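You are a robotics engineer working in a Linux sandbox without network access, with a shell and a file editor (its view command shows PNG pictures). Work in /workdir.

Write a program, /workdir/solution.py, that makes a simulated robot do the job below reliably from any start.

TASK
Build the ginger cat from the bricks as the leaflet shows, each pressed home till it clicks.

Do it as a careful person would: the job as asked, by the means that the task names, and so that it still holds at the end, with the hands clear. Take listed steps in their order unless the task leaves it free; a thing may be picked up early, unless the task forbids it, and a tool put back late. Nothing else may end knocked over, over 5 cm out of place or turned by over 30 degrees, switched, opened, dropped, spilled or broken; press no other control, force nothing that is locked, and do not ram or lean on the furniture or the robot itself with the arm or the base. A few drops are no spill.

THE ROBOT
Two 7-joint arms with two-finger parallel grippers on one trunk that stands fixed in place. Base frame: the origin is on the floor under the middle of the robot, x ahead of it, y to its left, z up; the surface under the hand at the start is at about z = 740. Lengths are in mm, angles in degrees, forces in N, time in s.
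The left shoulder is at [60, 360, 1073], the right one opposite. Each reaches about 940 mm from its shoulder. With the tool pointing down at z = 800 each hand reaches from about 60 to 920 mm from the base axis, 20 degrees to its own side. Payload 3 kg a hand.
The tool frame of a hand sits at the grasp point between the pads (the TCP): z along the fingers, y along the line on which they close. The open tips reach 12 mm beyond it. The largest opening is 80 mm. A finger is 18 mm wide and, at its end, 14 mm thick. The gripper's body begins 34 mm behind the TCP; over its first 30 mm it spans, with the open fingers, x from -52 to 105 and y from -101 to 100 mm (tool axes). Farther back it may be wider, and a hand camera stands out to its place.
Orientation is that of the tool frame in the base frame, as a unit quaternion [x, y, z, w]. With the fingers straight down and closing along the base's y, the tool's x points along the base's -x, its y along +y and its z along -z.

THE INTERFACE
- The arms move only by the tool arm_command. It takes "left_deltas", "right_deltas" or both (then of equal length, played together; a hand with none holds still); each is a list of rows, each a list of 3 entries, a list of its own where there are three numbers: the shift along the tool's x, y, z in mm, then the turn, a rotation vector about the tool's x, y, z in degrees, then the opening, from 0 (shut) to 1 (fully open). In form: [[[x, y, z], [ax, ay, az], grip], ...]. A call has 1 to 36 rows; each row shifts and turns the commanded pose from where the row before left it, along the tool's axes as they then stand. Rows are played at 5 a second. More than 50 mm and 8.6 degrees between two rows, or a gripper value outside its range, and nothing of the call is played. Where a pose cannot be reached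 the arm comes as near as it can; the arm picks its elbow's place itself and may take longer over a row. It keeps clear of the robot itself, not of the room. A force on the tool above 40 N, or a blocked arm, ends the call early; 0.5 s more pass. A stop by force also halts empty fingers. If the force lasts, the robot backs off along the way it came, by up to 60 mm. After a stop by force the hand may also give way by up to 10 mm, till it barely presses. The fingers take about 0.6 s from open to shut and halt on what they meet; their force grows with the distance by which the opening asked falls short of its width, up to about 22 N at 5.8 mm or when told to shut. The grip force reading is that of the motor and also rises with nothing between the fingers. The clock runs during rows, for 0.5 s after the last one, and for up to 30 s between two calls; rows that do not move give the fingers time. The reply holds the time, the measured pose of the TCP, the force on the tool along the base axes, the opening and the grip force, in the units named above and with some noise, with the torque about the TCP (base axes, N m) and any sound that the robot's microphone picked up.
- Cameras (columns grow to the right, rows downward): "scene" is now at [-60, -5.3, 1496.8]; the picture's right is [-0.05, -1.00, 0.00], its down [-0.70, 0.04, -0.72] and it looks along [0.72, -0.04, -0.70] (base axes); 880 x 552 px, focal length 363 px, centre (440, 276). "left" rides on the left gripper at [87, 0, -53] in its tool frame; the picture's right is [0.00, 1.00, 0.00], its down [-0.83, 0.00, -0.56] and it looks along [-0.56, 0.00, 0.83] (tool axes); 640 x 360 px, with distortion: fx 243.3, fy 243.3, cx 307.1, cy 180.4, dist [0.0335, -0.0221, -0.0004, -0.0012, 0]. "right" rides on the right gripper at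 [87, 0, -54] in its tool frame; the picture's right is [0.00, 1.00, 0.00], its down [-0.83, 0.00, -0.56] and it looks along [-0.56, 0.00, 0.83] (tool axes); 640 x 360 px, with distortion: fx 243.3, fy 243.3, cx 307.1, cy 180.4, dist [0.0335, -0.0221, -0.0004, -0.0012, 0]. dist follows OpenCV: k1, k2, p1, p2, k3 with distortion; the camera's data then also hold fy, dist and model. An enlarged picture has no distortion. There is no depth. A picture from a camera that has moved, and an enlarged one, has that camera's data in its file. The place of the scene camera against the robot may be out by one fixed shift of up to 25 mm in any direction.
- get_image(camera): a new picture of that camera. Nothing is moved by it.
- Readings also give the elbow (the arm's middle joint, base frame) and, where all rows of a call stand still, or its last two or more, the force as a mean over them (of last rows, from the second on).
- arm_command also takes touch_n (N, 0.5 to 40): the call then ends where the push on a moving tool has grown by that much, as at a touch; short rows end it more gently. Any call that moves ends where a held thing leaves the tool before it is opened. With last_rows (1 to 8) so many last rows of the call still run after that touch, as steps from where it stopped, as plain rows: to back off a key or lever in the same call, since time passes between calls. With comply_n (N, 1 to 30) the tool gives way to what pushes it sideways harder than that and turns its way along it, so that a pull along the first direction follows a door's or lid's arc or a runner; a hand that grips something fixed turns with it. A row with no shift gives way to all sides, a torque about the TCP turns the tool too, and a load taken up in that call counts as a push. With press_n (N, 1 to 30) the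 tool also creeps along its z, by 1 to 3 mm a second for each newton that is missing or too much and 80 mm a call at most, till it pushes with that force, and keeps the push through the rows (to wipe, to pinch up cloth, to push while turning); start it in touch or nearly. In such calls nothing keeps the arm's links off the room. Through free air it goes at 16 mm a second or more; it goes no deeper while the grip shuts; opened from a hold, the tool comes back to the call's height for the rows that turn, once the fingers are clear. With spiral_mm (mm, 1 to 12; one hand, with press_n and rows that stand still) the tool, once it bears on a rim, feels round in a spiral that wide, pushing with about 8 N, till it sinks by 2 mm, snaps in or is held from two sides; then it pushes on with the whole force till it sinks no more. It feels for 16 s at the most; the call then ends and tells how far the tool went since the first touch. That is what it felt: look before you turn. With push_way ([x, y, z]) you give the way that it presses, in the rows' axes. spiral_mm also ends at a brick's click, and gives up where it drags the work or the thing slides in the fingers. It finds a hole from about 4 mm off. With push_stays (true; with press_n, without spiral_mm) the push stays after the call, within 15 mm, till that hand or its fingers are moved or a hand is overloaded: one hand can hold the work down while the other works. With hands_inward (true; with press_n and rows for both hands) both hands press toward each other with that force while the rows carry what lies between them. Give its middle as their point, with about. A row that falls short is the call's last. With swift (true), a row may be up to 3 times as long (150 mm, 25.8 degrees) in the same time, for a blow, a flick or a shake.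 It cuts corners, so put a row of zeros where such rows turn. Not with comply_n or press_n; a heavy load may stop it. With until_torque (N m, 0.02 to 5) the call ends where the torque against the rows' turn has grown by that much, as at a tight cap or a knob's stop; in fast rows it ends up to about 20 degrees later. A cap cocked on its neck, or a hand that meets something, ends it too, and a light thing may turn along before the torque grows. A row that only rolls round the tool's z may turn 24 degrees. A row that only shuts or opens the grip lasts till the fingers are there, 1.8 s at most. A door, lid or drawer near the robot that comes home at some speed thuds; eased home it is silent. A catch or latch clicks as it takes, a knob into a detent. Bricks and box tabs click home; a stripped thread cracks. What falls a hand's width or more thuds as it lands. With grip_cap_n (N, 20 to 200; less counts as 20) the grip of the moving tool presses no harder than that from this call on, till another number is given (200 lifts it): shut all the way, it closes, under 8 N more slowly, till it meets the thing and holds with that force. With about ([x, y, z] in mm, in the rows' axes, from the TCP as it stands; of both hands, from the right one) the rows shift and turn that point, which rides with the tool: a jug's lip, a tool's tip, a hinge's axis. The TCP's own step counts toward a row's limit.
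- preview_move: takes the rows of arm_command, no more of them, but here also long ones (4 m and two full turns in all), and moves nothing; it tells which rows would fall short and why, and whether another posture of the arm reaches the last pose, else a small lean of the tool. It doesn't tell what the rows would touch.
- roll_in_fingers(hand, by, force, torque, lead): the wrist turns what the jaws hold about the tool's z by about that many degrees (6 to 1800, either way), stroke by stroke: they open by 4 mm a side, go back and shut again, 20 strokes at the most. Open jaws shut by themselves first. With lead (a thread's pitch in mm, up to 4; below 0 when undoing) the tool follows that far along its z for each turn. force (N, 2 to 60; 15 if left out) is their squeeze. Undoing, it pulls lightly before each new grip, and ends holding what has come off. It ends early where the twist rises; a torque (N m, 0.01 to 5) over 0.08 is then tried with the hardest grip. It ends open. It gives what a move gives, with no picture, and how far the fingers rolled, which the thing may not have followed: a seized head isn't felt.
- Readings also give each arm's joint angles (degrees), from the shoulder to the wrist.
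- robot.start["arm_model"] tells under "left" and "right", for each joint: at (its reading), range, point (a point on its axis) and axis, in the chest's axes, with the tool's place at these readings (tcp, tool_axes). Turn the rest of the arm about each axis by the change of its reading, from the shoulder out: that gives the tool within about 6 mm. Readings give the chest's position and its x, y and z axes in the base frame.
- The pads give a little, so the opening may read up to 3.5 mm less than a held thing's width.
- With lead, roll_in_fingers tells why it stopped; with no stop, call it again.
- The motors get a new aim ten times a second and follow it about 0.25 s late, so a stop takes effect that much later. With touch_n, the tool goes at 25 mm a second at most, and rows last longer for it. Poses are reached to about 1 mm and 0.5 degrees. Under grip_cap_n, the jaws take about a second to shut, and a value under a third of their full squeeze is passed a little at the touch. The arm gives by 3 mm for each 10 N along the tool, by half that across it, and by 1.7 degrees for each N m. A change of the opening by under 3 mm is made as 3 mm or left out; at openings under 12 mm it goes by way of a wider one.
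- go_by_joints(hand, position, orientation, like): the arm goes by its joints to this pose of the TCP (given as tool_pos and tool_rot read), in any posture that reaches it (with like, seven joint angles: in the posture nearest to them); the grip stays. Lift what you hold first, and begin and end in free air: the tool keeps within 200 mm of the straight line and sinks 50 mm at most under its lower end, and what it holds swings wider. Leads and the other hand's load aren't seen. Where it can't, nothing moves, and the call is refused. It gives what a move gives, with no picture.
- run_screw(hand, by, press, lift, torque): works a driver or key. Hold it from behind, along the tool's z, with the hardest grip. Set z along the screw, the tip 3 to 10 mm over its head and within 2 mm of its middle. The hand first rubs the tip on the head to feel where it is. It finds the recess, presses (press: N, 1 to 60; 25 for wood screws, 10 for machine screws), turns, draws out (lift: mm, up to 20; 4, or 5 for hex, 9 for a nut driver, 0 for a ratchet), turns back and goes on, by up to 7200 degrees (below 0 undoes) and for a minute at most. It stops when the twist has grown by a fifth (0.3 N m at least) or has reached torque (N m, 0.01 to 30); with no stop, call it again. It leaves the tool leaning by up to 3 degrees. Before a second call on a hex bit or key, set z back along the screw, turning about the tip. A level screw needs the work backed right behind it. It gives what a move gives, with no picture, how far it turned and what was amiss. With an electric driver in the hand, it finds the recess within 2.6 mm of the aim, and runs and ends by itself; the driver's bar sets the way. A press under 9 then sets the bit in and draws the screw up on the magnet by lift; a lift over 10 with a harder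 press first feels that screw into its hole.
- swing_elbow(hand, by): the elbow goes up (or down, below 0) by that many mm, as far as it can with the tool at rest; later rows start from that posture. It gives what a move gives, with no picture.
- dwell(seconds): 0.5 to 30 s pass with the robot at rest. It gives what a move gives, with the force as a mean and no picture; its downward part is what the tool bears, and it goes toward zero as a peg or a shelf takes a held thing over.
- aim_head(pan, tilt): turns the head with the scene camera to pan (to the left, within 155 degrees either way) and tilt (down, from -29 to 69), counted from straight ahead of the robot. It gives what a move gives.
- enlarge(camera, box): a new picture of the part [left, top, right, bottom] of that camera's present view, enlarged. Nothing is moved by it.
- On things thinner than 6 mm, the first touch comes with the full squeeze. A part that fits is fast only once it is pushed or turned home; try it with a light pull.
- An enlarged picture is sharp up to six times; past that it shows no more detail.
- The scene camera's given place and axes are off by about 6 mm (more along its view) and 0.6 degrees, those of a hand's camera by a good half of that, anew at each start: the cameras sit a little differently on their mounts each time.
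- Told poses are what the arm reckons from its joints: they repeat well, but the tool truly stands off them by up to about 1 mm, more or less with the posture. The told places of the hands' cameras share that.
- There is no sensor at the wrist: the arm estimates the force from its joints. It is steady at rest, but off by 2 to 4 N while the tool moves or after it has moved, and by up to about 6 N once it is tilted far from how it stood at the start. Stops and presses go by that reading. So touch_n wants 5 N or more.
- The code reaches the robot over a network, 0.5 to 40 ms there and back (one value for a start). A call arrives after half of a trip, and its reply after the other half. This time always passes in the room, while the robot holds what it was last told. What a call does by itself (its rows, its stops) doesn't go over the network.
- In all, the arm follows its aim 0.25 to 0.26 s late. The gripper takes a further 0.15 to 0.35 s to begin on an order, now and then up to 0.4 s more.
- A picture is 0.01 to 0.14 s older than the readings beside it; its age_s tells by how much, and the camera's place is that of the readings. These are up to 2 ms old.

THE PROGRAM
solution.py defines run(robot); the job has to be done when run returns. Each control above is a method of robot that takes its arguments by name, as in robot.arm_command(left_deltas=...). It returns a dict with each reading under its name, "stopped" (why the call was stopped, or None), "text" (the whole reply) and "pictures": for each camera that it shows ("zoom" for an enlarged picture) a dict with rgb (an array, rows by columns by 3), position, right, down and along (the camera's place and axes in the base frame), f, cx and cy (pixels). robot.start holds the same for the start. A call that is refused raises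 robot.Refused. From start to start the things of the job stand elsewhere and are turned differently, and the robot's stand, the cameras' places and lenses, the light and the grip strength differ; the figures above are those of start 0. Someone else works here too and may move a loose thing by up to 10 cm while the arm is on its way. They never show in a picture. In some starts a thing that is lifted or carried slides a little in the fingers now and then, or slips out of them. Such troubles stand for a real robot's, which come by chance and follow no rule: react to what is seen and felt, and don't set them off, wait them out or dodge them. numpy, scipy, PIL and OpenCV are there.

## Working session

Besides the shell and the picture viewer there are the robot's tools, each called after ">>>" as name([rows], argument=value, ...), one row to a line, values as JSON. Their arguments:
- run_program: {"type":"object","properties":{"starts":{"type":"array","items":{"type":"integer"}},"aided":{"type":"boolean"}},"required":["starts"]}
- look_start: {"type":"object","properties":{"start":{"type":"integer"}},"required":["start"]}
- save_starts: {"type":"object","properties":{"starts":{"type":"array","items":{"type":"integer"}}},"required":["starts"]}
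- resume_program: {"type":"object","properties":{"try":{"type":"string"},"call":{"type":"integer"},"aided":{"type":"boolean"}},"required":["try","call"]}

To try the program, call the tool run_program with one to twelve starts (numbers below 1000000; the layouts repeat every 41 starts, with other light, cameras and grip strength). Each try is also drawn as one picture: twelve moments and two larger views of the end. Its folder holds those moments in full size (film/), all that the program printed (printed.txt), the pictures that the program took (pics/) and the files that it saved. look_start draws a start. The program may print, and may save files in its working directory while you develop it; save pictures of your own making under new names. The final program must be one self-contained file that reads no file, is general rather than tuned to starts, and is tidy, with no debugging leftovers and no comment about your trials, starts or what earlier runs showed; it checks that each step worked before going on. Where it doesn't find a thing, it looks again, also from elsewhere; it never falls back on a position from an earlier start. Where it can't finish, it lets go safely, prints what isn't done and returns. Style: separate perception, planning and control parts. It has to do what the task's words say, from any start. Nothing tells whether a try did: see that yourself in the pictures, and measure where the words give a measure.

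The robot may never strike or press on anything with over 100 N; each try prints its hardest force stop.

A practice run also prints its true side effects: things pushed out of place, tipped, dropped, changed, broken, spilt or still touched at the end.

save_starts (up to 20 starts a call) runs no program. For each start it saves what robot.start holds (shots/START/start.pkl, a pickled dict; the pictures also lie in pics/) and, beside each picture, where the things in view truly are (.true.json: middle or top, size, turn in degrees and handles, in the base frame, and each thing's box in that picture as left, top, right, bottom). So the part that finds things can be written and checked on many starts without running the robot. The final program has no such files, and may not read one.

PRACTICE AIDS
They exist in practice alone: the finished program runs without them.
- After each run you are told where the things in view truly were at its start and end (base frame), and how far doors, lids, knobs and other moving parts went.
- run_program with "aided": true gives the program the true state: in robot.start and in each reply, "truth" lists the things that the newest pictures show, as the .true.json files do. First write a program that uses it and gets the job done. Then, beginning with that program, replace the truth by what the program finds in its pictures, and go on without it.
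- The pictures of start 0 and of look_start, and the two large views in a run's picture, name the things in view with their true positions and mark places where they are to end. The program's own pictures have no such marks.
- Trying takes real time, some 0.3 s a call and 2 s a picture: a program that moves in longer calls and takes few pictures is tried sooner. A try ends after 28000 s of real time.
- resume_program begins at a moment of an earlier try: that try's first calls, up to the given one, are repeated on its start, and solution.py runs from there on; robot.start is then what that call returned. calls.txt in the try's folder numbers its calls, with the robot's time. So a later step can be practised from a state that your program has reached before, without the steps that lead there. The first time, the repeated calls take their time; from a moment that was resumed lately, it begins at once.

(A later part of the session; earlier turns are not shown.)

```bash
cd /workdir; awk -F'[][]' '$2>=164 && $2<=260' runs/019_start3/log.txt | grep -v -E 'read_hold| err|^    <|CHECKP' | awk '!/cmd/ || /stop|click|thud|pop/' | sed -E 's/ +/ /g' | cut -c1-210 | head -50; head -c 600 runs/019_start3/pics/$(ls runs/019_start3/pics | grep json | tail -1); tail -3 runs/019_start3/calls.txt | cut -c1-300
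```

```text
[164] seat hold [-0.98 -0.28 19.49 0.45 -0.42 -0.01] base moved [-1.08 -0.89 0.03 -0. -0. 0. ] rel [ 1.81 0.8 9.2 -0.12 -0.01 -0.06]
[164] TRIAL P0 [ 1.39 -0.8 ] rel [ 1.17 -1.52 3.78] F 4.5 base [-1.08 -0.89 0. ]
[168] follow_base right [ 0. 0. 0. 0. -0. -0.]
[168] TROUBLE the cat is not where it was
[168] recover None
[168] empty_hand
[169] set_down <carry <orange 2x2 brick [ 689.09 -68.96 774.4 -102.34 -0.39 -0.12] 0.00> <grasp right [689.1 -69.1 793.3 77.66 0.41 0.04] open 44 cost 0.4> end [589.47 -32.18 759.2 77.66 0. -0. ]>
[171] cmd r 9 t287 [589.3 -32.6 787.7 77.66 0.03 0.32] F [-1.3, -0.5, 1.1] o 30.7 33.7 {'touch_n': 6.0} stopped in row 3 (right hand): the force on the tool changed by as much as was asked; the commanded pose n
[173] seek [589.47 -32.18 740.3 ]
[176] read_stray -> <orange 2x2 brick [521.28 -12.87 767.24 16.05 -28.07 -21.61] 0.72>
[178] follow_base scene [ -13.02 -106.17 -0.03 0. 0. 0.17]
[185] survey 18 leaflet [898.26 47.3 740. -19.07 -0. 0. ] 
[187] read_stray -> <orange 2x2 brick [ 676.5 -40.85 791.8 -157.41 3.72 4.73] 0.56>
[187] look_at_piece -> <orange 2x2 brick [ 676.5 -40.85 791.8 -157.41 3.72 4.73] 0.56>
[187] carry <carry <orange 2x2 brick [ 676.5 -40.85 791.8 -157.41 3.72 4.73] 0.56> <grasp right [672.38 -32.56 790.98 -67.41 -31.39 -13.06] open 45 cost 237.8> end [699.36 -58.58 785.57 -67.41 63.71 26.51]>
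[188] TROUBLE the right arm was stopped: it fell short
[188] recover None
[190] follow_base scene [-0. 0. 0. -0. 0. -0.]
[197] survey 18 leaflet [898.29 47.29 740. -19.07 -0. 0. ] 
[199] read_stray -> <orange 2x2 brick [1008.41 -218.28 767.12 95. 3.64 -8.15] 0.51>
[199] look_at_piece -> <orange 2x2 brick [1008.41 -218.28 767.12 95. 3.64 -8.15] 0.51>
[202] look_at_piece -> <orange 2x2 brick [770.2 41.53 740. 28.4 0. -0. ] 0.86>
[202] carry <carry <orange 2x2 brick [770.2 41.53 740. 28.4 0. -0. ] 0.86> <grasp left [770.2 41.53 753.6 -61.6 -0. -0. ] open 44 cost 3.2> end [739.47 -17.18 753.9 -61.6 -0. -0. ]>
[205] set_down <carry <orange 2x2 brick [770.2 41.53 740. 28.4 0. -0. ] 0.86> <grasp left [770.2 41.53 753.6 -61.6 -0. -0. ] open 44 cost 3.2> end [739.47 -17.18 753.9 -61.6 -0. -0. ]>
[212] look_at_piece -> <orange 2x2 brick [738.76 -17.04 740. 28.86 0. -0. ] 0.83>
[212] add <add <orange 2x2 brick [738.76 -17.04 740. 28.86 0. -0. ] 0.83> <grasp right [738.76 -17.04 758.9 28.86 0. -0. ] open 44 cost 0.8> end None>
[218] follow_base right [ 24.51 -21.69 -0. 0. -0. 9.37]
[218] TROUBLE the cat is not where it was
[218] recover None
[218] empty_hand
[219] set_down <carry <orange 2x2 brick [ 520.25 -16.71 780.2 -102.34 -0.02 0.16] 0.00> <grasp right [520.2 -16.7 799.1 77.66 -0.02 -0.16] open 44 cost 0.8> end [589.47 102.82 759.2 77.66 0. -0. ]>
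[223] seek [589.47 102.82 740.3 ]
[227] follow_base scene [ 0. 0. 0. -0. 0. -0.]
[234] survey 18 leaflet [898.3 47.32 740. -19.04 -0. 0. ] 
[236] look_at_piece -> <orange 2x2 brick [589.43 102.52 740. 78.06 0. -0. ] 0.87>
[236] add <add <orange 2x2 brick [589.43 102.52 740. 78.06 0. -0. ] 0.87> <grasp right [589.43 102.52 758.9 78.06 0. -0. ] open 44 cost 0.5> end None>
[241] seat hold [-0.66 -0.31 18.88 0.13 -0.28 -0.05] base moved [-0.13 -0.19 0.28 0. 0. -0.02] rel [ 0.04 -69.57 14.36 -0.27 -0.34 -0.36]
[244] follow_base right [-0. -0. 0. -0. 0. 0.]
[244] TROUBLE the cat is not where it was
[244] recover None
[244] empty_hand
[245] set_down <carry <orange 2x2 brick [556.66 -50.49 778.2 -92.75 -0.33 0.15] 0.00> <grasp right [556.6 -50.6 797.1 87.25 0.32 -0.17] open 44 cost 0.5> end [664.47 -47.18 759.2 87.25 0. -0. ]>
[246] cmd r 8 t426 [666.2 -44.1 807.1 87.32 0.39 -0.74] F [-9.9, 0.5, 27.8] o 31.0 34.1 click
[247] cmd r 10 t427 [668.9 -44.1 806.4 87.25 0.38 -0.9 ] F [-0.9, -0.9, 4.4] o 31.0 34.0 {'touch_n': 6.0} stopped in row 3 (right hand): the force on the tool changed by as much as was asked; the commanded pose
[249] seek [664.47 -47.18 740.3 ]
[252] read_stray -> None
[253] read_stray -> None
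[256] read_stray -> None
[257] read_stray -> None
[258] read_stray -> None
{"position": [763.9, -336.4, 903.8], "right": [-0.0321, 0.9995, -0.0007], "down": [0.8272, 0.0268, 0.5614], "along": [0.5611, 0.0175, -0.8275], "f": 244.7, "cx": 310.6, "cy": 190.3, "age_s": 0.079}338 614.9 s arm_command
339 614.9 s enlarge
340 619.0 s arm_command
```

View /workdir/runs/019_start3/film.png

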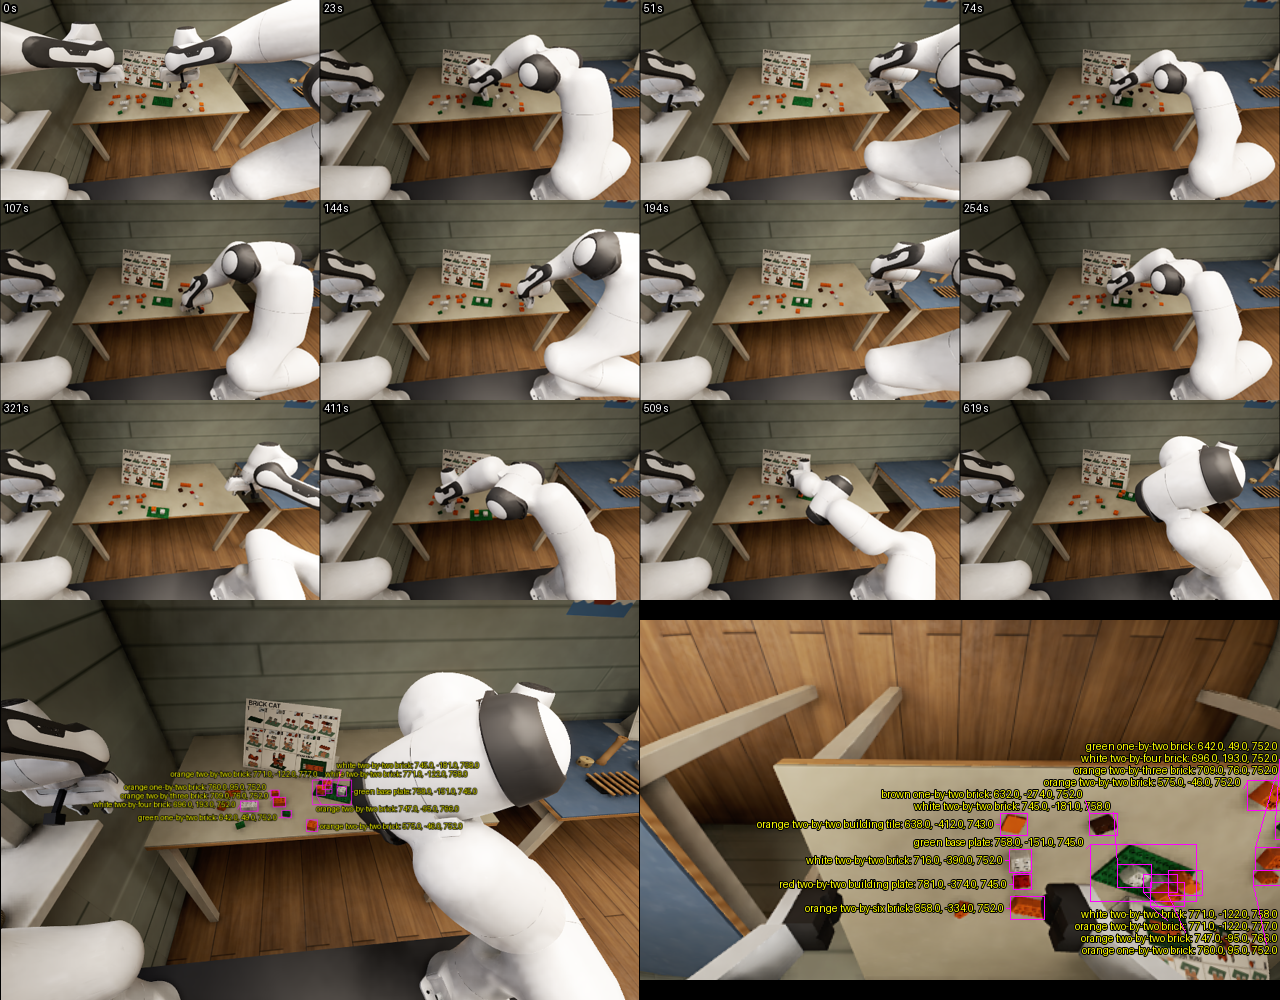

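```bash
cd /workdir; ls; wc -l src/*.py; ls dev; cat src/a_head.py src/b_geometry.py
```

```text
data
dev
pics
runs
shots
solution.py
src
start0
   16 src/a_head.py
  314 src/b_geometry.py
  277 src/c_fit.py
  286 src/d_detect.py
   32 src/e_calib.py
  212 src/f_sight.py
  360 src/g_plan.py
  106 src/h_control.py
  317 src/i_job.py
 1920 total
S.py
__pycache__
base.py
build.sh
err.py
lib.py
mklay.py
mont.py
rnd.py
seatview.py
sim.py
state.py
sum.sh
t1.py
t10.py
t11.py
t12.py
t13.py
t14.py
t15.py
t16.py
t17.py
t2.py
t3.py
t4.py
t5.py
t6.py
t7.py
t8.py
t9.py
tail.py
top.py
viz.py
x1.py
x2.py
x3.py
x4.py
x5.py
x6.py
"""Builds the leaflet's ginger cat on the green base plate.

Parts of this file: geometry and the leaflet's model, perception, planning, control, the job.
Lengths are in mm, angles in degrees, forces in N. Poses are 4 x 4 matrices in the base frame.
"""
import copy
import itertools
from collections import Counter
from dataclasses import dataclass, replace
from functools import lru_cache, partial

import cv2
import numpy as np
from scipy.optimize import least_squares
from scipy.spatial import ConvexHull
from scipy.spatial.transform import Rotation


# ======================================================================================
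# Geometry
# ======================================================================================

def shift(x=0.0, y=0.0, z=0.0):
    pose = np.eye(4)
    pose[:3, 3] = x, y, z
    return pose


def turn(x=0.0, y=0.0, z=0.0):
    """The turn by a rotation vector."""
    pose = np.eye(4)
    pose[:3, :3] = Rotation.from_rotvec([x, y, z], degrees=True).as_matrix()
    return pose


def from_vector(six):
    return shift(*six[:3]) @ turn(*six[3:])


def to_vector(pose):
    return np.r_[pose[:3, 3], Rotation.from_matrix(pose[:3, :3]).as_rotvec(degrees=True)]


def level_pose(x, y, z, yaw):
    return shift(x, y, z) @ turn(z=yaw)


def inverse(pose):
    return np.linalg.inv(pose)


def apply(pose, points):
    return np.asarray(points, float) @ pose[:3, :3].T + pose[:3, 3]


def tilt_of(pose):
    return np.degrees(np.arccos(np.clip(pose[2, 2], -1, 1)))


def heading(vector):
    return np.degrees(np.arctan2(vector[1], vector[0]))


def yaw_of(pose):
    return heading(pose[:, 0])


def wrap(angle, period=360.0):
    return (angle + period / 2) % period - period / 2


def gap(first, second):
    """The level distance between two poses."""
    return float(np.linalg.norm(first[:2, 3] - second[:2, 3]))


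def box(xs, ys, zs):
    return np.array(list(itertools.product(xs, ys, zs)), float)


def square(reach, zs=(0,)):
    return box((-reach, reach), (-reach, reach), zs)


class Solid:
    """A convex body, given by its corners."""

    def __init__(self, corners, planes=None):
        self.corners = np.asarray(corners, float)
        if planes is None:
            planes = np.unique(ConvexHull(self.corners).equations.round(6), axis=0)
        self.planes = planes

    def moved(self, pose):
        return Solid(apply(pose, self.corners), self.planes @ inverse(pose))

    def heights(self, points):
        """How far each point lies outside each face."""
        return points @ self.planes[:, :3].T + self.planes[:, 3]

    def distance(self, points):
        """A lower bound of each point's distance from the body; below 0 inside it."""
        return self.heights(points).max(axis=-1)

    def hides(self, points, eye, skin=0.15):
        """Which points have this body between them and the eye."""
        start = self.heights(points) + skin
        rate = self.heights(eye) + skin - start
        crossing = -start / np.where(np.abs(rate) < 1e-9, 1e-9, rate)
        enters = np.where(rate < 0, crossing, 0.0).max(axis=1)
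        leaves = np.where(rate >= 0, crossing, 1.0).min(axis=1)
        return np.maximum(enters, 0.0) < np.minimum(leaves, 1.0)

    def edges(self):
        """Each edge as its two ends and the normals of its two faces."""
        on_face = np.abs(self.heights(self.corners)) < 1e-3
        for i, j in itertools.combinations(range(len(self.corners)), 2):
            faces = np.flatnonzero(on_face[i] & on_face[j])
            if len(faces) == 2:
                yield self.corners[i], self.corners[j], *self.planes[faces, :3]


# ======================================================================================
# The bricks and the leaflet's model
# ======================================================================================

TABLE_Z = 740.0
PITCH = 16.0
BRICK = 19.2
FLAT = 6.4
STUD_HEIGHT = 4.2
STUD_RADIUS = 4.6
HOLE_RADIUS = 2.87
SLOPE_LIP = 6.7


@dataclass(frozen=True)
class Kind:
    """A sort of piece. Its frame lies in the middle of its underside, x along the cat."""
    colour: str
    form: str
    columns: int
    rows: int = 2
    bevel: float = 0.25

    def __str__(self):
        return "{} {}x{} {}".format(self.colour, *sorted((self.rows, self.columns)), self.form)

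    @property
    def height(self):
        return BRICK if self.form in ("brick", "slope") else FLAT

    @property
    def half(self):
        return np.array([self.columns, self.rows]) * PITCH / 2 - self.bevel

    @property
    def period(self):
        """The smallest turn after which the piece looks the same."""
        return 360 if self.form == "slope" else 90 if self.columns == self.rows else 180

    @property
    @lru_cache(maxsize=None)
    def body(self):
        x, y = self.half
        if self.form != "slope":
            return Solid(box((-x, x), (-y, y), (0, self.height)))
        side = [(-x, 0), (x, 0), (x, SLOPE_LIP), (0, BRICK), (-x, BRICK)]
        return Solid([(along, across, up) for along, up in side for across in (-y, y)])

    @property
    @lru_cache(maxsize=None)
    def bounds(self):
        """The box round the piece and its studs."""
        x, y = self.half
        return Solid(box((-x, x), (-y, y), (0, self.height + (self.form != "tile") * STUD_HEIGHT)))

    @property
    def studs(self):
        """The foot of each stud."""
        columns = {"tile": 0, "slope": 1}.get(self.form, self.columns)
        xs = (np.arange(columns) - (self.columns - 1) / 2) * PITCH
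        ys = (np.arange(self.rows) - (self.rows - 1) / 2) * PITCH
        return box(xs, ys, [self.height]).reshape(-1, 3)


BASE = Kind("green", "plate", 10, 6, 0.0)


@dataclass(frozen=True)
class Step:
    """One piece of the leaflet: its first column on the base, and how high it stands on it.

    grip_at: where along it the fingers take it, over the studs that it goes on and off its neighbour.
    beside: on which side along the cat it has a neighbour by then.
    """
    number: int
    kind: Kind
    column: int
    bricks_below: int
    flats_below: int = 0
    yaw: int = 0
    grip_at: float = 0.0
    beside: int = 0

    @property
    def seat(self):
        """The piece's pose in the frame of the base."""
        along = (self.column + (self.kind.columns - BASE.columns) / 2) * PITCH
        up = self.bricks_below * BRICK + (1 + self.flats_below) * FLAT
        return level_pose(along, 0, up, self.yaw)


STEPS = (
    Step(2, Kind("white", "brick", 2), 2, 0),
    Step(2, Kind("white", "brick", 2), 6, 0),
    Step(3, Kind("orange", "brick", 2), 2, 1),
    Step(3, Kind("orange", "brick", 2), 6, 1),
    Step(4, Kind("orange", "brick", 6), 2, 2),
    Step(5, Kind("white", "brick", 2), 6, 3),
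    Step(5, Kind("brown", "brick", 2), 4, 3, beside=1),
    Step(5, Kind("orange", "brick", 3), 1, 3, grip_at=8, beside=1),
    Step(6, Kind("red", "plate", 2), 6, 4),
    Step(6, Kind("orange", "tile", 2), 3, 4),
    Step(7, Kind("white", "brick", 4), 5, 4, 1),
    Step(7, Kind("brown", "brick", 1), 1, 4),
    Step(8, Kind("orange", "brick", 2), 6, 5, 1),
    Step(8, Kind("orange", "brick", 1), 1, 5),
    Step(9, Kind("green", "brick", 1), 5, 5, 1, grip_at=-3.5, beside=1),
    Step(9, Kind("green", "brick", 1), 8, 5, 1, grip_at=3.5, beside=-1),
    Step(9, Kind("white", "brick", 1), 1, 6),
    Step(10, Kind("orange", "plate", 4), 5, 6, 1),
    Step(11, Kind("orange", "slope", 2), 5, 6, 2),
    Step(11, Kind("orange", "slope", 2), 7, 6, 2, yaw=180, beside=-1),
)
KINDS = tuple(dict.fromkeys(step.kind for step in STEPS))


def studs_under(step):
    """How many studs a piece goes on."""
    studs = np.vstack([apply(seat, kind.studs) for kind, seat in cat_parts(STEPS.index(step))])
    return int((step.kind.body.moved(step.seat).distance(studs + [0, 0, 1]) < 0).sum())


def cat_parts(count):
    """The base and the first so many pieces, each as its kind and its pose on the base."""
    return [(BASE, np.eye(4))] + [(step.kind, step.seat) for step in STEPS[:count]]


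# The leaflet is an A3 sheet on a stand. Its frame lies in the middle of its foot, x to the back.
SHEET = turn(y=28)
SHEET_SIZE = ((-211, 211), (0, 300))
SHEET_PLAN_VIEW = ((-179, -63), (10, 79))
LEAFLET_STAND = Solid(np.vstack([apply(SHEET, box([-4], (-216, 216), (-3, 305))),
                                 box([200], (-216, 216), (-1, 270))]))


# ======================================================================================
# The robot's shape and reach
# ======================================================================================

SHOULDER = {"left": np.array([60, 360, 1073.0]), "right": np.array([60, -360, 1073.0])}
OUTWARD = {"left": 1, "right": -1}
ARM_LENGTH = 719.0
WRIST_BACK, WRIST_ASIDE = 207.0, 88.0
DOWN = turn(y=180)
TIP = 12.4
WIDEST = 80.0

# Balls round the gripper's body, its connector, its camera and the wrist: x, y, z, radius.
HAND_BALLS = np.array(
    [(0, y, -53, 25) for y in range(-84, 85, 14)] + [(0, y, -85, 36) for y in range(-72, 73, 24)]
    + [(-40, y, z, 24) for y in (-5, 5) for z in (-56, -72)] + [(90, 0, -67, 29), (55, 0, -80, 18)]
    + [(0, 0, -140, 55), (0, 0, -200, 55), (0, -70, -135, 32)], float)


@lru_cache(maxsize=None)
def finger_solids(opening):
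    """The two fingers in the tool frame, each as its padded end and its slanting shank."""
    solids = []
    for side in (-1, 1):
        def across(*ys):
            return side * (opening / 2 + np.array(ys))
        solids.append(Solid(box((-9, 9), across(0, 15), (-6, TIP))))
        solids.append(Solid(np.vstack([box((-9, 9), across(9, 15), [-6]),
                                       box((-10.5, 10.5), across(11, 26), (-23, -34))])))
    return solids


def tool_pose(position, yaw, lean=(0, 0)):
    """The fingers down, turned by yaw about the upright, then leant by a level rotation vector."""
    return shift(*position) @ turn(*lean) @ turn(z=yaw) @ DOWN


def tool_numbers(pose, side):
    """Position, yaw and lean of a tool pose; the yaw lies within the turn that this wrist makes."""
    axis = np.cross([0, 0, -1], pose[:3, 2])
    size = np.linalg.norm(axis)
    lean = axis[:2] / max(size, 1e-9) * np.degrees(np.arctan2(size, -pose[2, 2]))
    middle = -54 * OUTWARD[side]
    return np.r_[pose[:3, 3], middle + wrap(yaw_of(turn(*-lean) @ pose @ DOWN) - middle), lean]


def tool_path(start, goal, side, shares):
    """Poses on the way between two tool poses."""
    first, last = tool_numbers(start, side), tool_numbers(goal, side)
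    steps = [first + share * (last - first) for share in shares]
    return [tool_pose(step[:3], step[3], step[4:]) for step in steps]


def wrist_of(pose, side):
    foot = pose[:3, 3] - WRIST_BACK * pose[:3, 2]
    aside = SHOULDER[side] - foot
    aside -= (aside @ pose[:3, 2]) * pose[:3, 2]
    return foot + WRIST_ASIDE * aside / np.linalg.norm(aside)


def outward(pose, side):
    """The level direction from an arm's shoulder to a pose."""
    out = pose[:2, 3] - SHOULDER[side][:2]
    return out / np.linalg.norm(out)


def reach_left(pose, side):
    """How much farther the arm could stretch at this pose; below 0 if the wrist cannot take it."""
    out = outward(pose, side)
    twist = (heading(out) - tool_numbers(pose, side)[3]) * OUTWARD[side]
    if not -105 < twist < 197 or pose[:2, 2] @ out > 0.7:
        return -np.inf
    return ARM_LENGTH - np.linalg.norm(wrist_of(pose, side) - SHOULDER[side])
```

```bash
cd /workdir; cat src/h_control.py src/i_job.py
```

```text
# ======================================================================================
# Control
# ======================================================================================

TOUCH = 9.0
HARDEST = 32.0
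STIFFNESS = 1.75
OUTWARD_GIVE = 0.3
RUB_DEPTH = 2.4


class Arm:
    """One arm: its readings, the pose that it was last told to take, and its moves."""

    def __init__(self, robot, side):
        self.robot, self.side = robot, side
        self.clicks = 0
        self.read(robot.start)
        self.aim = self.pose
        self.opening = min(self.gap, WIDEST)

    def read(self, reply):
        self.pose = shift(*reply[self.side + "_tool_pos"])
        self.pose[:3, :3] = Rotation.from_quat(reply[self.side + "_tool_rot"]).as_matrix()
        self.force = np.array(reply.get(self.side + "_mean force", reply[self.side + "_force"]))
        self.gap = reply[self.side + "_opening"]
        self.stopped = reply.get("stopped")
        self.clicks += "click" in str(reply.get("heard"))

    def play(self, poses, **options):
        """Plays a row for each pose. False if the arm was stopped or fell short on the way."""
        for first in range(0, len(poses), 36):
            rows, aim = [], self.aim
            for pose in poses[first:first + 36]:
                change = to_vector(inverse(aim) @ pose).round(1)
                rows.append([change[:3].tolist(), change[3:].tolist(), round(self.opening / WIDEST, 2)])
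                aim = aim @ from_vector(change)
            self.read(self.robot.arm_command(**{self.side + "_deltas": rows}, **options))
            error, load = to_vector(inverse(aim) @ self.pose), np.linalg.norm(self.force)
            if np.linalg.norm(error[:3]) > 5 + load or np.linalg.norm(error[3:]) > 3 + load / 5:
                self.stopped = self.stopped or "it fell short"
            self.aim = self.pose if self.stopped else aim
            if self.stopped:
                return False
        return True

    def glide(self, goals, stride=40.0, **options):
        """Goes through these poses, each leg begun and ended gently. False if the arm was stopped."""
        poses, start = [], self.aim
        for goal in goals:
            change = tool_numbers(goal, self.side) - tool_numbers(start, self.side)
            count = max(np.linalg.norm(change[:3]) / stride, (abs(change[3]) + np.linalg.norm(change[4:])) / 8)
            if count > 1e-3:
                speeds = np.ones(int(np.ceil(count)) + 1)
                speeds[[0, -1]] = 0.5
                poses += tool_path(start, goal, self.side, np.cumsum(speeds) / speeds.sum())
            start = goal
        far = np.linalg.norm(start[:3, 3] - self.aim[:3, 3]) > 20
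        arrived = self.play(poses + [start], **options)
        if arrived and far and not options:
            # The robot's own aim drifts from the sum of the rows; the measured pose shows by how much.
            self.aim = self.aim @ from_vector(0.35 * to_vector(inverse(self.aim) @ self.pose))
        return arrived

    def move(self, goals, stride=40.0):
        if not self.glide(goals, stride):
            raise Trouble("the {} arm was stopped: {}".format(self.side, self.stopped))

    def grip(self, opening):
        self.opening = opening
        self.play([self.aim] * 3)

    def pressing(self, pose, depth):
        """The aim that presses straight down at a pose, though the arm gives outward under the load."""
        return shift(*-OUTWARD_GIVE * depth * outward(pose, self.side), -depth) @ pose

    def rub(self, touch, radius):
        """Bears lightly on what it touches at this pose and circles, so that a brick drops over the studs."""
        radii = np.r_[np.linspace(0, radius, 17), np.linspace(radius, 0, 7), 0]
        angles = np.arange(len(radii)) * np.pi / 4
        centre = self.pressing(touch, RUB_DEPTH)
        down = tool_path(self.aim, shift(z=1) @ touch, self.side, (0.5, 1)) + [self.pressing(touch, 1)]
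        circles = [shift(r * np.cos(angle), r * np.sin(angle)) @ centre for r, angle in zip(radii, angles)]
        if not self.play(down + circles):
            raise Trouble("the piece could not be laid on the studs: {}".format(self.stopped))

    def press(self, force, most):
        """Presses down with a force, and on with up to the most if the work sinks, till it clicks. Gives how far it sank."""
        clicks, height, sunk = self.clicks, self.pose[2, 3], 0.0
        depth = height - self.aim[2, 3]
        touch = self.pressing(self.aim, -depth)
        for _ in range(8):
            deeper = sunk + force / STIFFNESS
            depths = *np.linspace(depth, deeper, int(abs(deeper - depth) / 1.5) + 2)[1:], deeper, deeper
            sinking = np.minimum(depths, sunk + 1.5)
            if not self.play([self.pressing(shift(z=-down) @ touch, z - down) for z, down in zip(depths, sinking)]):
                raise Trouble("the press was stopped: {}".format(self.stopped))
            depth, before, sunk = deeper, sunk, height - self.pose[2, 3]
            stalled = sunk - before < 0.6
            if self.clicks > clicks and (sunk > 2.2 or stalled) or stalled and (sunk < 0.6 or force >= most):
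                break
            force = min(force + 5 * stalled, most)
        self.glide([shift(z=-0.3) @ self.pose], stride=6)
        return sunk


# ======================================================================================
# The job
# ======================================================================================

PATIENCE = 20
FORCE_PER_STUD = 2.4
BEFORE_SEAT = 70.0


class Builder:
    """Carries out the leaflet's steps, and checks each of them."""

    def __init__(self, robot):
        self.errors = Trouble, robot.Refused
        self.table = Table()
        self.arms = {side: Arm(robot, side) for side in SHOULDER}
        self.sight = Sight(robot, self.arms, self.table)
        self.planner = Planner(self.table)
        self.carrying = None
        self.doubts = []

    # ---- moving about

    def travel(self, side, goal):
        arm, start, load = self.arms[side], self.arms[side].aim, None
        if self.carrying and self.carrying.grasp.side == side:
            start = shift(z=20) @ start
            load = moved_balls(self.carrying.grasp.hold, piece_balls(self.carrying.piece.kind))
        way = [goal]
        if self.table.base is not None:
            way = self.planner.way(side, start, goal, round(max(arm.opening, arm.gap)), load)
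        arm.move([start] + way, stride=40 if load is None else 30)

    def park(self, *sides):
        for side in sides:
            rest = tool_pose((470, 520 * OUTWARD[side], TABLE_Z + 260), 0)
            if gap(self.arms[side].aim, rest) > 5:
                self.travel(side, rest)

    def use(self, side):
        """An arm, with the other one out of its way."""
        self.park("left" if side == "right" else "right")
        return self.arms[side]

    # ---- getting one's bearings

    def find_work(self):
        """Finds the base and the leaflet roughly: with the scene camera, or else with a hand's."""
        base = leaflet = None
        self.park(*self.arms)
        for name in ("scene", "right", "left"):
            if name in self.arms:
                self.use(name)
                self.travel(name, tool_pose((520, 100 * OUTWARD[name], TABLE_Z + 260), 0) @ turn(y=-15))
            view = self.sight.overview(name)
            fit = find_base(view, 0, 30) if base is None else None
            if fit:
                base = level_pose(*view.on_level(view.project(fit.pose[:3, 3]), TABLE_Z), yaw_of(fit.pose))
            leaflet = leaflet or find_leaflet(view)
            if base is not None and leaflet:
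                self.table.base, self.table.leaflet = facing_like(base, turn(z=-90)), shift(x=-25) @ leaflet.pose
                return
        raise Trouble("the base or the leaflet is not in sight")

    def calibrate_hand(self, side, stands, base_doubt):
        """Finds a hand camera's true place by looking at the bare base from several stands."""
        self.use(side)
        sightings = []
        for offset, yaw, pitch in stands:
            self.travel(side, tool_pose(self.table.base[:3, 3] + offset, yaw) @ turn(y=pitch))
            sighting = self.sight.sight_base(side, 12 if sightings else 40, 10)
            if sighting:
                sightings.append(sighting)
                correction, base, misfit = solve_camera(sightings, (3.5, 0.4), self.table.base, base_doubt)
                if side == "right":
                    self.table.base, self.sight.corrections[side] = base, correction
        if len(sightings) < 3 or misfit > 0.8:
            raise Trouble("the base was not seen alike from all stands")
        self.sight.corrections[side] = correction

    def get_bearings(self):
        table, sight = self.table, self.sight
        self.find_work()
        self.calibrate_hand("right", [((-60, 0, 130), 0, 0), ((-50, 0, 115), 0, 25), ((-50, 0, 115), -50, 0),
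                                      ((-40, -20, 115), 90, 20), ((-50, -20, 115), 150, 0)], 50)
        self.calibrate_hand("left", [((-110, 110, 130), yaw, 0) for yaw in (0, -50, -110)], 1.5)
        self.park("left")
        sighting = sight.sight_base("scene", 60, 30)
        if not sighting:
            raise Trouble("the scene camera does not see the base")
        sight.corrections["scene"] = solve_camera([sighting], (15, 0.6), table.base, 0.1)[0]
        sight.survey()
        self.planner.mark_out_ground()
        self.search()

    # ---- finding pieces

    def seek(self, place):
        """Looks round a place with a hand's camera, from up to three sides, till no piece is missing."""
        place = np.r_[place[:2], TABLE_Z]
        for side, stand in self.planner.stands(place):
            self.use(side).opening = WIDEST
            self.travel(side, stand)
            self.sight.look_for_missing(side, place)
            if not self.table.missing():
                break

    def search(self):
        """Goes over the table with the hands' cameras while pieces are missing."""
        for place in self.planner.search_places():
            if self.table.missing():
                self.seek(place)

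    def come_over(self, piece, grasp):
        """Brings the hand over a piece, and gives the piece as it lies now."""
        self.use(grasp.side).opening = max(grasp.opening, 28)
        self.travel(grasp.side, grasp.tool @ shift(z=-APPROACH))
        seen = self.sight.look_at_piece(grasp.side, piece)
        if seen is None:
            raise Trouble("the {} is no longer there".format(piece.kind), piece.pose[:3, 3])
        return seen

    # ---- taking, carrying and pushing

    def back_out(self, arm, opening):
        arm.grip(opening)
        self.carrying = None
        arm.move([arm.aim @ shift(z=-APPROACH)], stride=20)

    def give_up_grasp(self, move, reason):
        self.planner.failed.append(move.grasp.tool)
        self.back_out(self.arms[move.grasp.side], move.grasp.opening)
        self.table.pieces.remove(move.piece)
        raise Trouble("{} the {}".format(reason, move.piece.kind), move.piece.pose[:3, 3])

    def reach(self, move):
        """Brings the fingers down to a piece, ready to stop at a touch."""
        grasp, arm = move.grasp, self.use(move.grasp.side)
        arm.opening = grasp.opening
        self.travel(grasp.side, grasp.tool @ shift(z=-36))
        if not arm.glide([grasp.tool], stride=5, touch_n=TOUCH):
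            self.give_up_grasp(move, "the fingers met something by")
        return arm

    def take(self, move):
        arm = self.reach(move)
        arm.grip(0)
        if not 2 * move.piece.kind.half.min() - 4 < arm.gap < move.grasp.width + 2:
            self.give_up_grasp(move, "the fingers missed")
        self.table.pieces.remove(move.piece)
        self.carrying = move

    def set_down(self, move):
        arm, kind, goal = self.arms[move.grasp.side], move.piece.kind, move.end @ move.grasp.hold
        self.travel(arm.side, shift(z=32) @ move.end)
        arm.glide([move.end], stride=5, touch_n=TOUCH - 3)
        self.back_out(arm, move.grasp.opening)
        if move.piece.standing:
            self.table.note([settled(kind, goal)])
        else:
            self.seek(goal[:3, 3])

    def carry(self, move):
        self.take(move)
        self.set_down(move)

    def push(self, move):
        arm = self.reach(move)
        travel = move.end[:3, 3] - move.grasp.tool[:3, 3]
        self.table.pieces.remove(move.piece)
        arm.glide([move.end], stride=5, touch_n=TOUCH)
        clear = shift(*-4 * travel / np.linalg.norm(travel)) @ arm.aim
        arm.move([clear, clear @ shift(z=-APPROACH)], stride=20)
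        if not move.piece.standing:
            self.sight.follow_base(arm.side)
        self.seek(move.piece.pose[:3, 3] + travel)

    # ---- building

    def over_seat(self, step, hold, rise, aside=0.0, before=0.0):
        """The tool's pose with the piece over its seat: aside from its neighbour, before it toward the robot."""
        return self.table.base @ shift(-aside * step.beside, -before, rise) @ step.seat @ inverse(hold)

    def look_at_seat(self, step, hold):
        """The measured hold, if the fingers can still set the piece on its seat."""
        hold = self.sight.look_at_seat(step, hold)
        if abs(2 * step.kind.half[1] - 0.5 - self.arms["right"].gap) > 3 or not fingers_have_room(step, hold):
            raise Trouble("the {} has slid too far in the fingers".format(step.kind))
        return hold

    def come_to_seat(self, step, hold):
        rise = max(12, 40 - step.seat[2, 3])
        self.travel("right", self.over_seat(step, hold, rise, 3, BEFORE_SEAT))
        hold = self.look_at_seat(step, hold)
        self.arms["right"].move([self.over_seat(step, hold, up, 3) for up in (rise, 12)], stride=14)
        return self.look_at_seat(step, hold)

    def seat(self, step, hold):
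        """Works the held piece on to its studs. True if it clicked, False if it only went part of the way."""
        arm, clicks = self.arms["right"], self.arms["right"].clicks
        for attempt in range(4):
            arm.rub(self.over_seat(step, hold, STUD_HEIGHT), 1.7 + 0.5 * attempt)
            sunk = arm.press(FORCE_PER_STUD * studs_under(step) + 5 + min(2 * attempt, 4))
            if arm.clicks > clicks or sunk > 0.9:
                return arm.clicks > clicks
            arm.move([self.over_seat(step, hold, 12, 2)], stride=4)
            hold = self.look_at_seat(step, hold)
        raise Trouble("the {} does not go on its studs".format(step.kind))

    def press_on_top(self, step):
        """Presses a piece that stands on its seat with the shut fingers. True if it clicked."""
        arm, clicks = self.arms["right"], self.arms["right"].clicks
        top = self.table.base @ step.seat @ fingertips_on(step)
        arm.opening = 0
        arm.move([shift(z=up) @ top for up in (30, 6)], stride=10)
        arm.press(HARDEST - 3)
        arm.opening = 44
        arm.move([shift(z=30) @ top], stride=10)
        return arm.clicks > clicks

    def check_home(self, step, clicked):
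        """Looks at a piece that was let go on its seat, and presses it again if it is not home."""
        rise = self.sight.rise_on_seat(step)
        if rise is None and not clicked:
            raise Trouble("the {} is not on its seat".format(step.kind), (self.table.base @ step.seat)[:3, 3])
        if not clicked or rise is not None and rise > 1.8:
            if not (self.press_on_top(step) or clicked):
                self.doubts.append("the {} of step {} was not heard to click".format(step.kind, step.number))

    def add(self, move):
        step, arm = STEPS[self.table.built], self.arms["right"]
        self.take(move)
        clicked = self.seat(step, self.come_to_seat(step, move.grasp.hold))
        arm.grip(move.grasp.width + 12)
        self.carrying = None
        arm.glide([shift(z=45) @ arm.aim], stride=15)
        self.check_home(step, clicked)
        self.table.built += 1

    def advance(self):
        """Makes one move, after a close look at the piece that it is about."""
        planned = self.planner.next_move()
        move = self.planner.move_for(self.come_over(planned.piece, planned.grasp))
        if move:
            {"add": self.add, "carry": self.carry, "push": self.push}[move.action](move)

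    # ---- troubles

    def empty_hand(self):
        """Sets down a piece that is still held. Gives the place where it was lost, if it was."""
        move, arm = self.carrying, self.arms[self.carrying.grasp.side]
        arm.grip(0)
        piece = Piece(move.piece.kind, arm.pose @ move.grasp.hold)
        if arm.gap > 5:
            near = self.planner.set_down(piece, [replace(move.grasp, tool=arm.pose)])
            self.set_down(near or replace(move, piece=piece, end=move.grasp.tool))
            return None
        self.back_out(arm, move.grasp.opening)
        return piece.pose[:3, 3]

    def recover(self, place):
        """Empties the hand, and brings what is known of the table up to date."""
        if self.carrying:
            place = self.empty_hand()
        if place is not None:
            self.seek(place)
        if place is None or self.table.missing():
            self.park(*self.arms)
            self.sight.follow_base("scene")
            self.sight.survey()
            self.search()

    def build(self):
        """Goes on while there is progress. Gives the last trouble, if the cat was not finished."""
        trouble, pending, idle = None, False, 0
        while self.table.built < len(STEPS) and idle < PATIENCE:
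            built = self.table.built
            try:
                if self.planner.ground is None:
                    idle += PATIENCE // 4
                    self.get_bearings()
                    idle = 0
                elif pending:
                    self.recover(getattr(trouble, "place", None))
                else:
                    self.advance()
                pending = False
            except self.errors as error:
                trouble, pending = error, True
            idle = 0 if self.table.built > built else idle + 1
        return trouble

    def finish(self):
        """Lets go of what is held, and takes both hands away from the work."""
        for _ in range(3):
            try:
                if self.carrying:
                    self.empty_hand()
                self.park(*self.arms)
                return
            except self.errors:
                continue


def run(robot):
    builder = Builder(robot)
    trouble = builder.build()
    builder.finish()
    left = STEPS[builder.table.built:]
    for doubt in builder.doubts:
        print("Not sure:", doubt)
    if left:
        print("Not done: {} pieces, from the {} of step {} on; {}.".format(len(left), left[0].kind, left[0].number, trouble))
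    else:
        print("The cat is built.")
```

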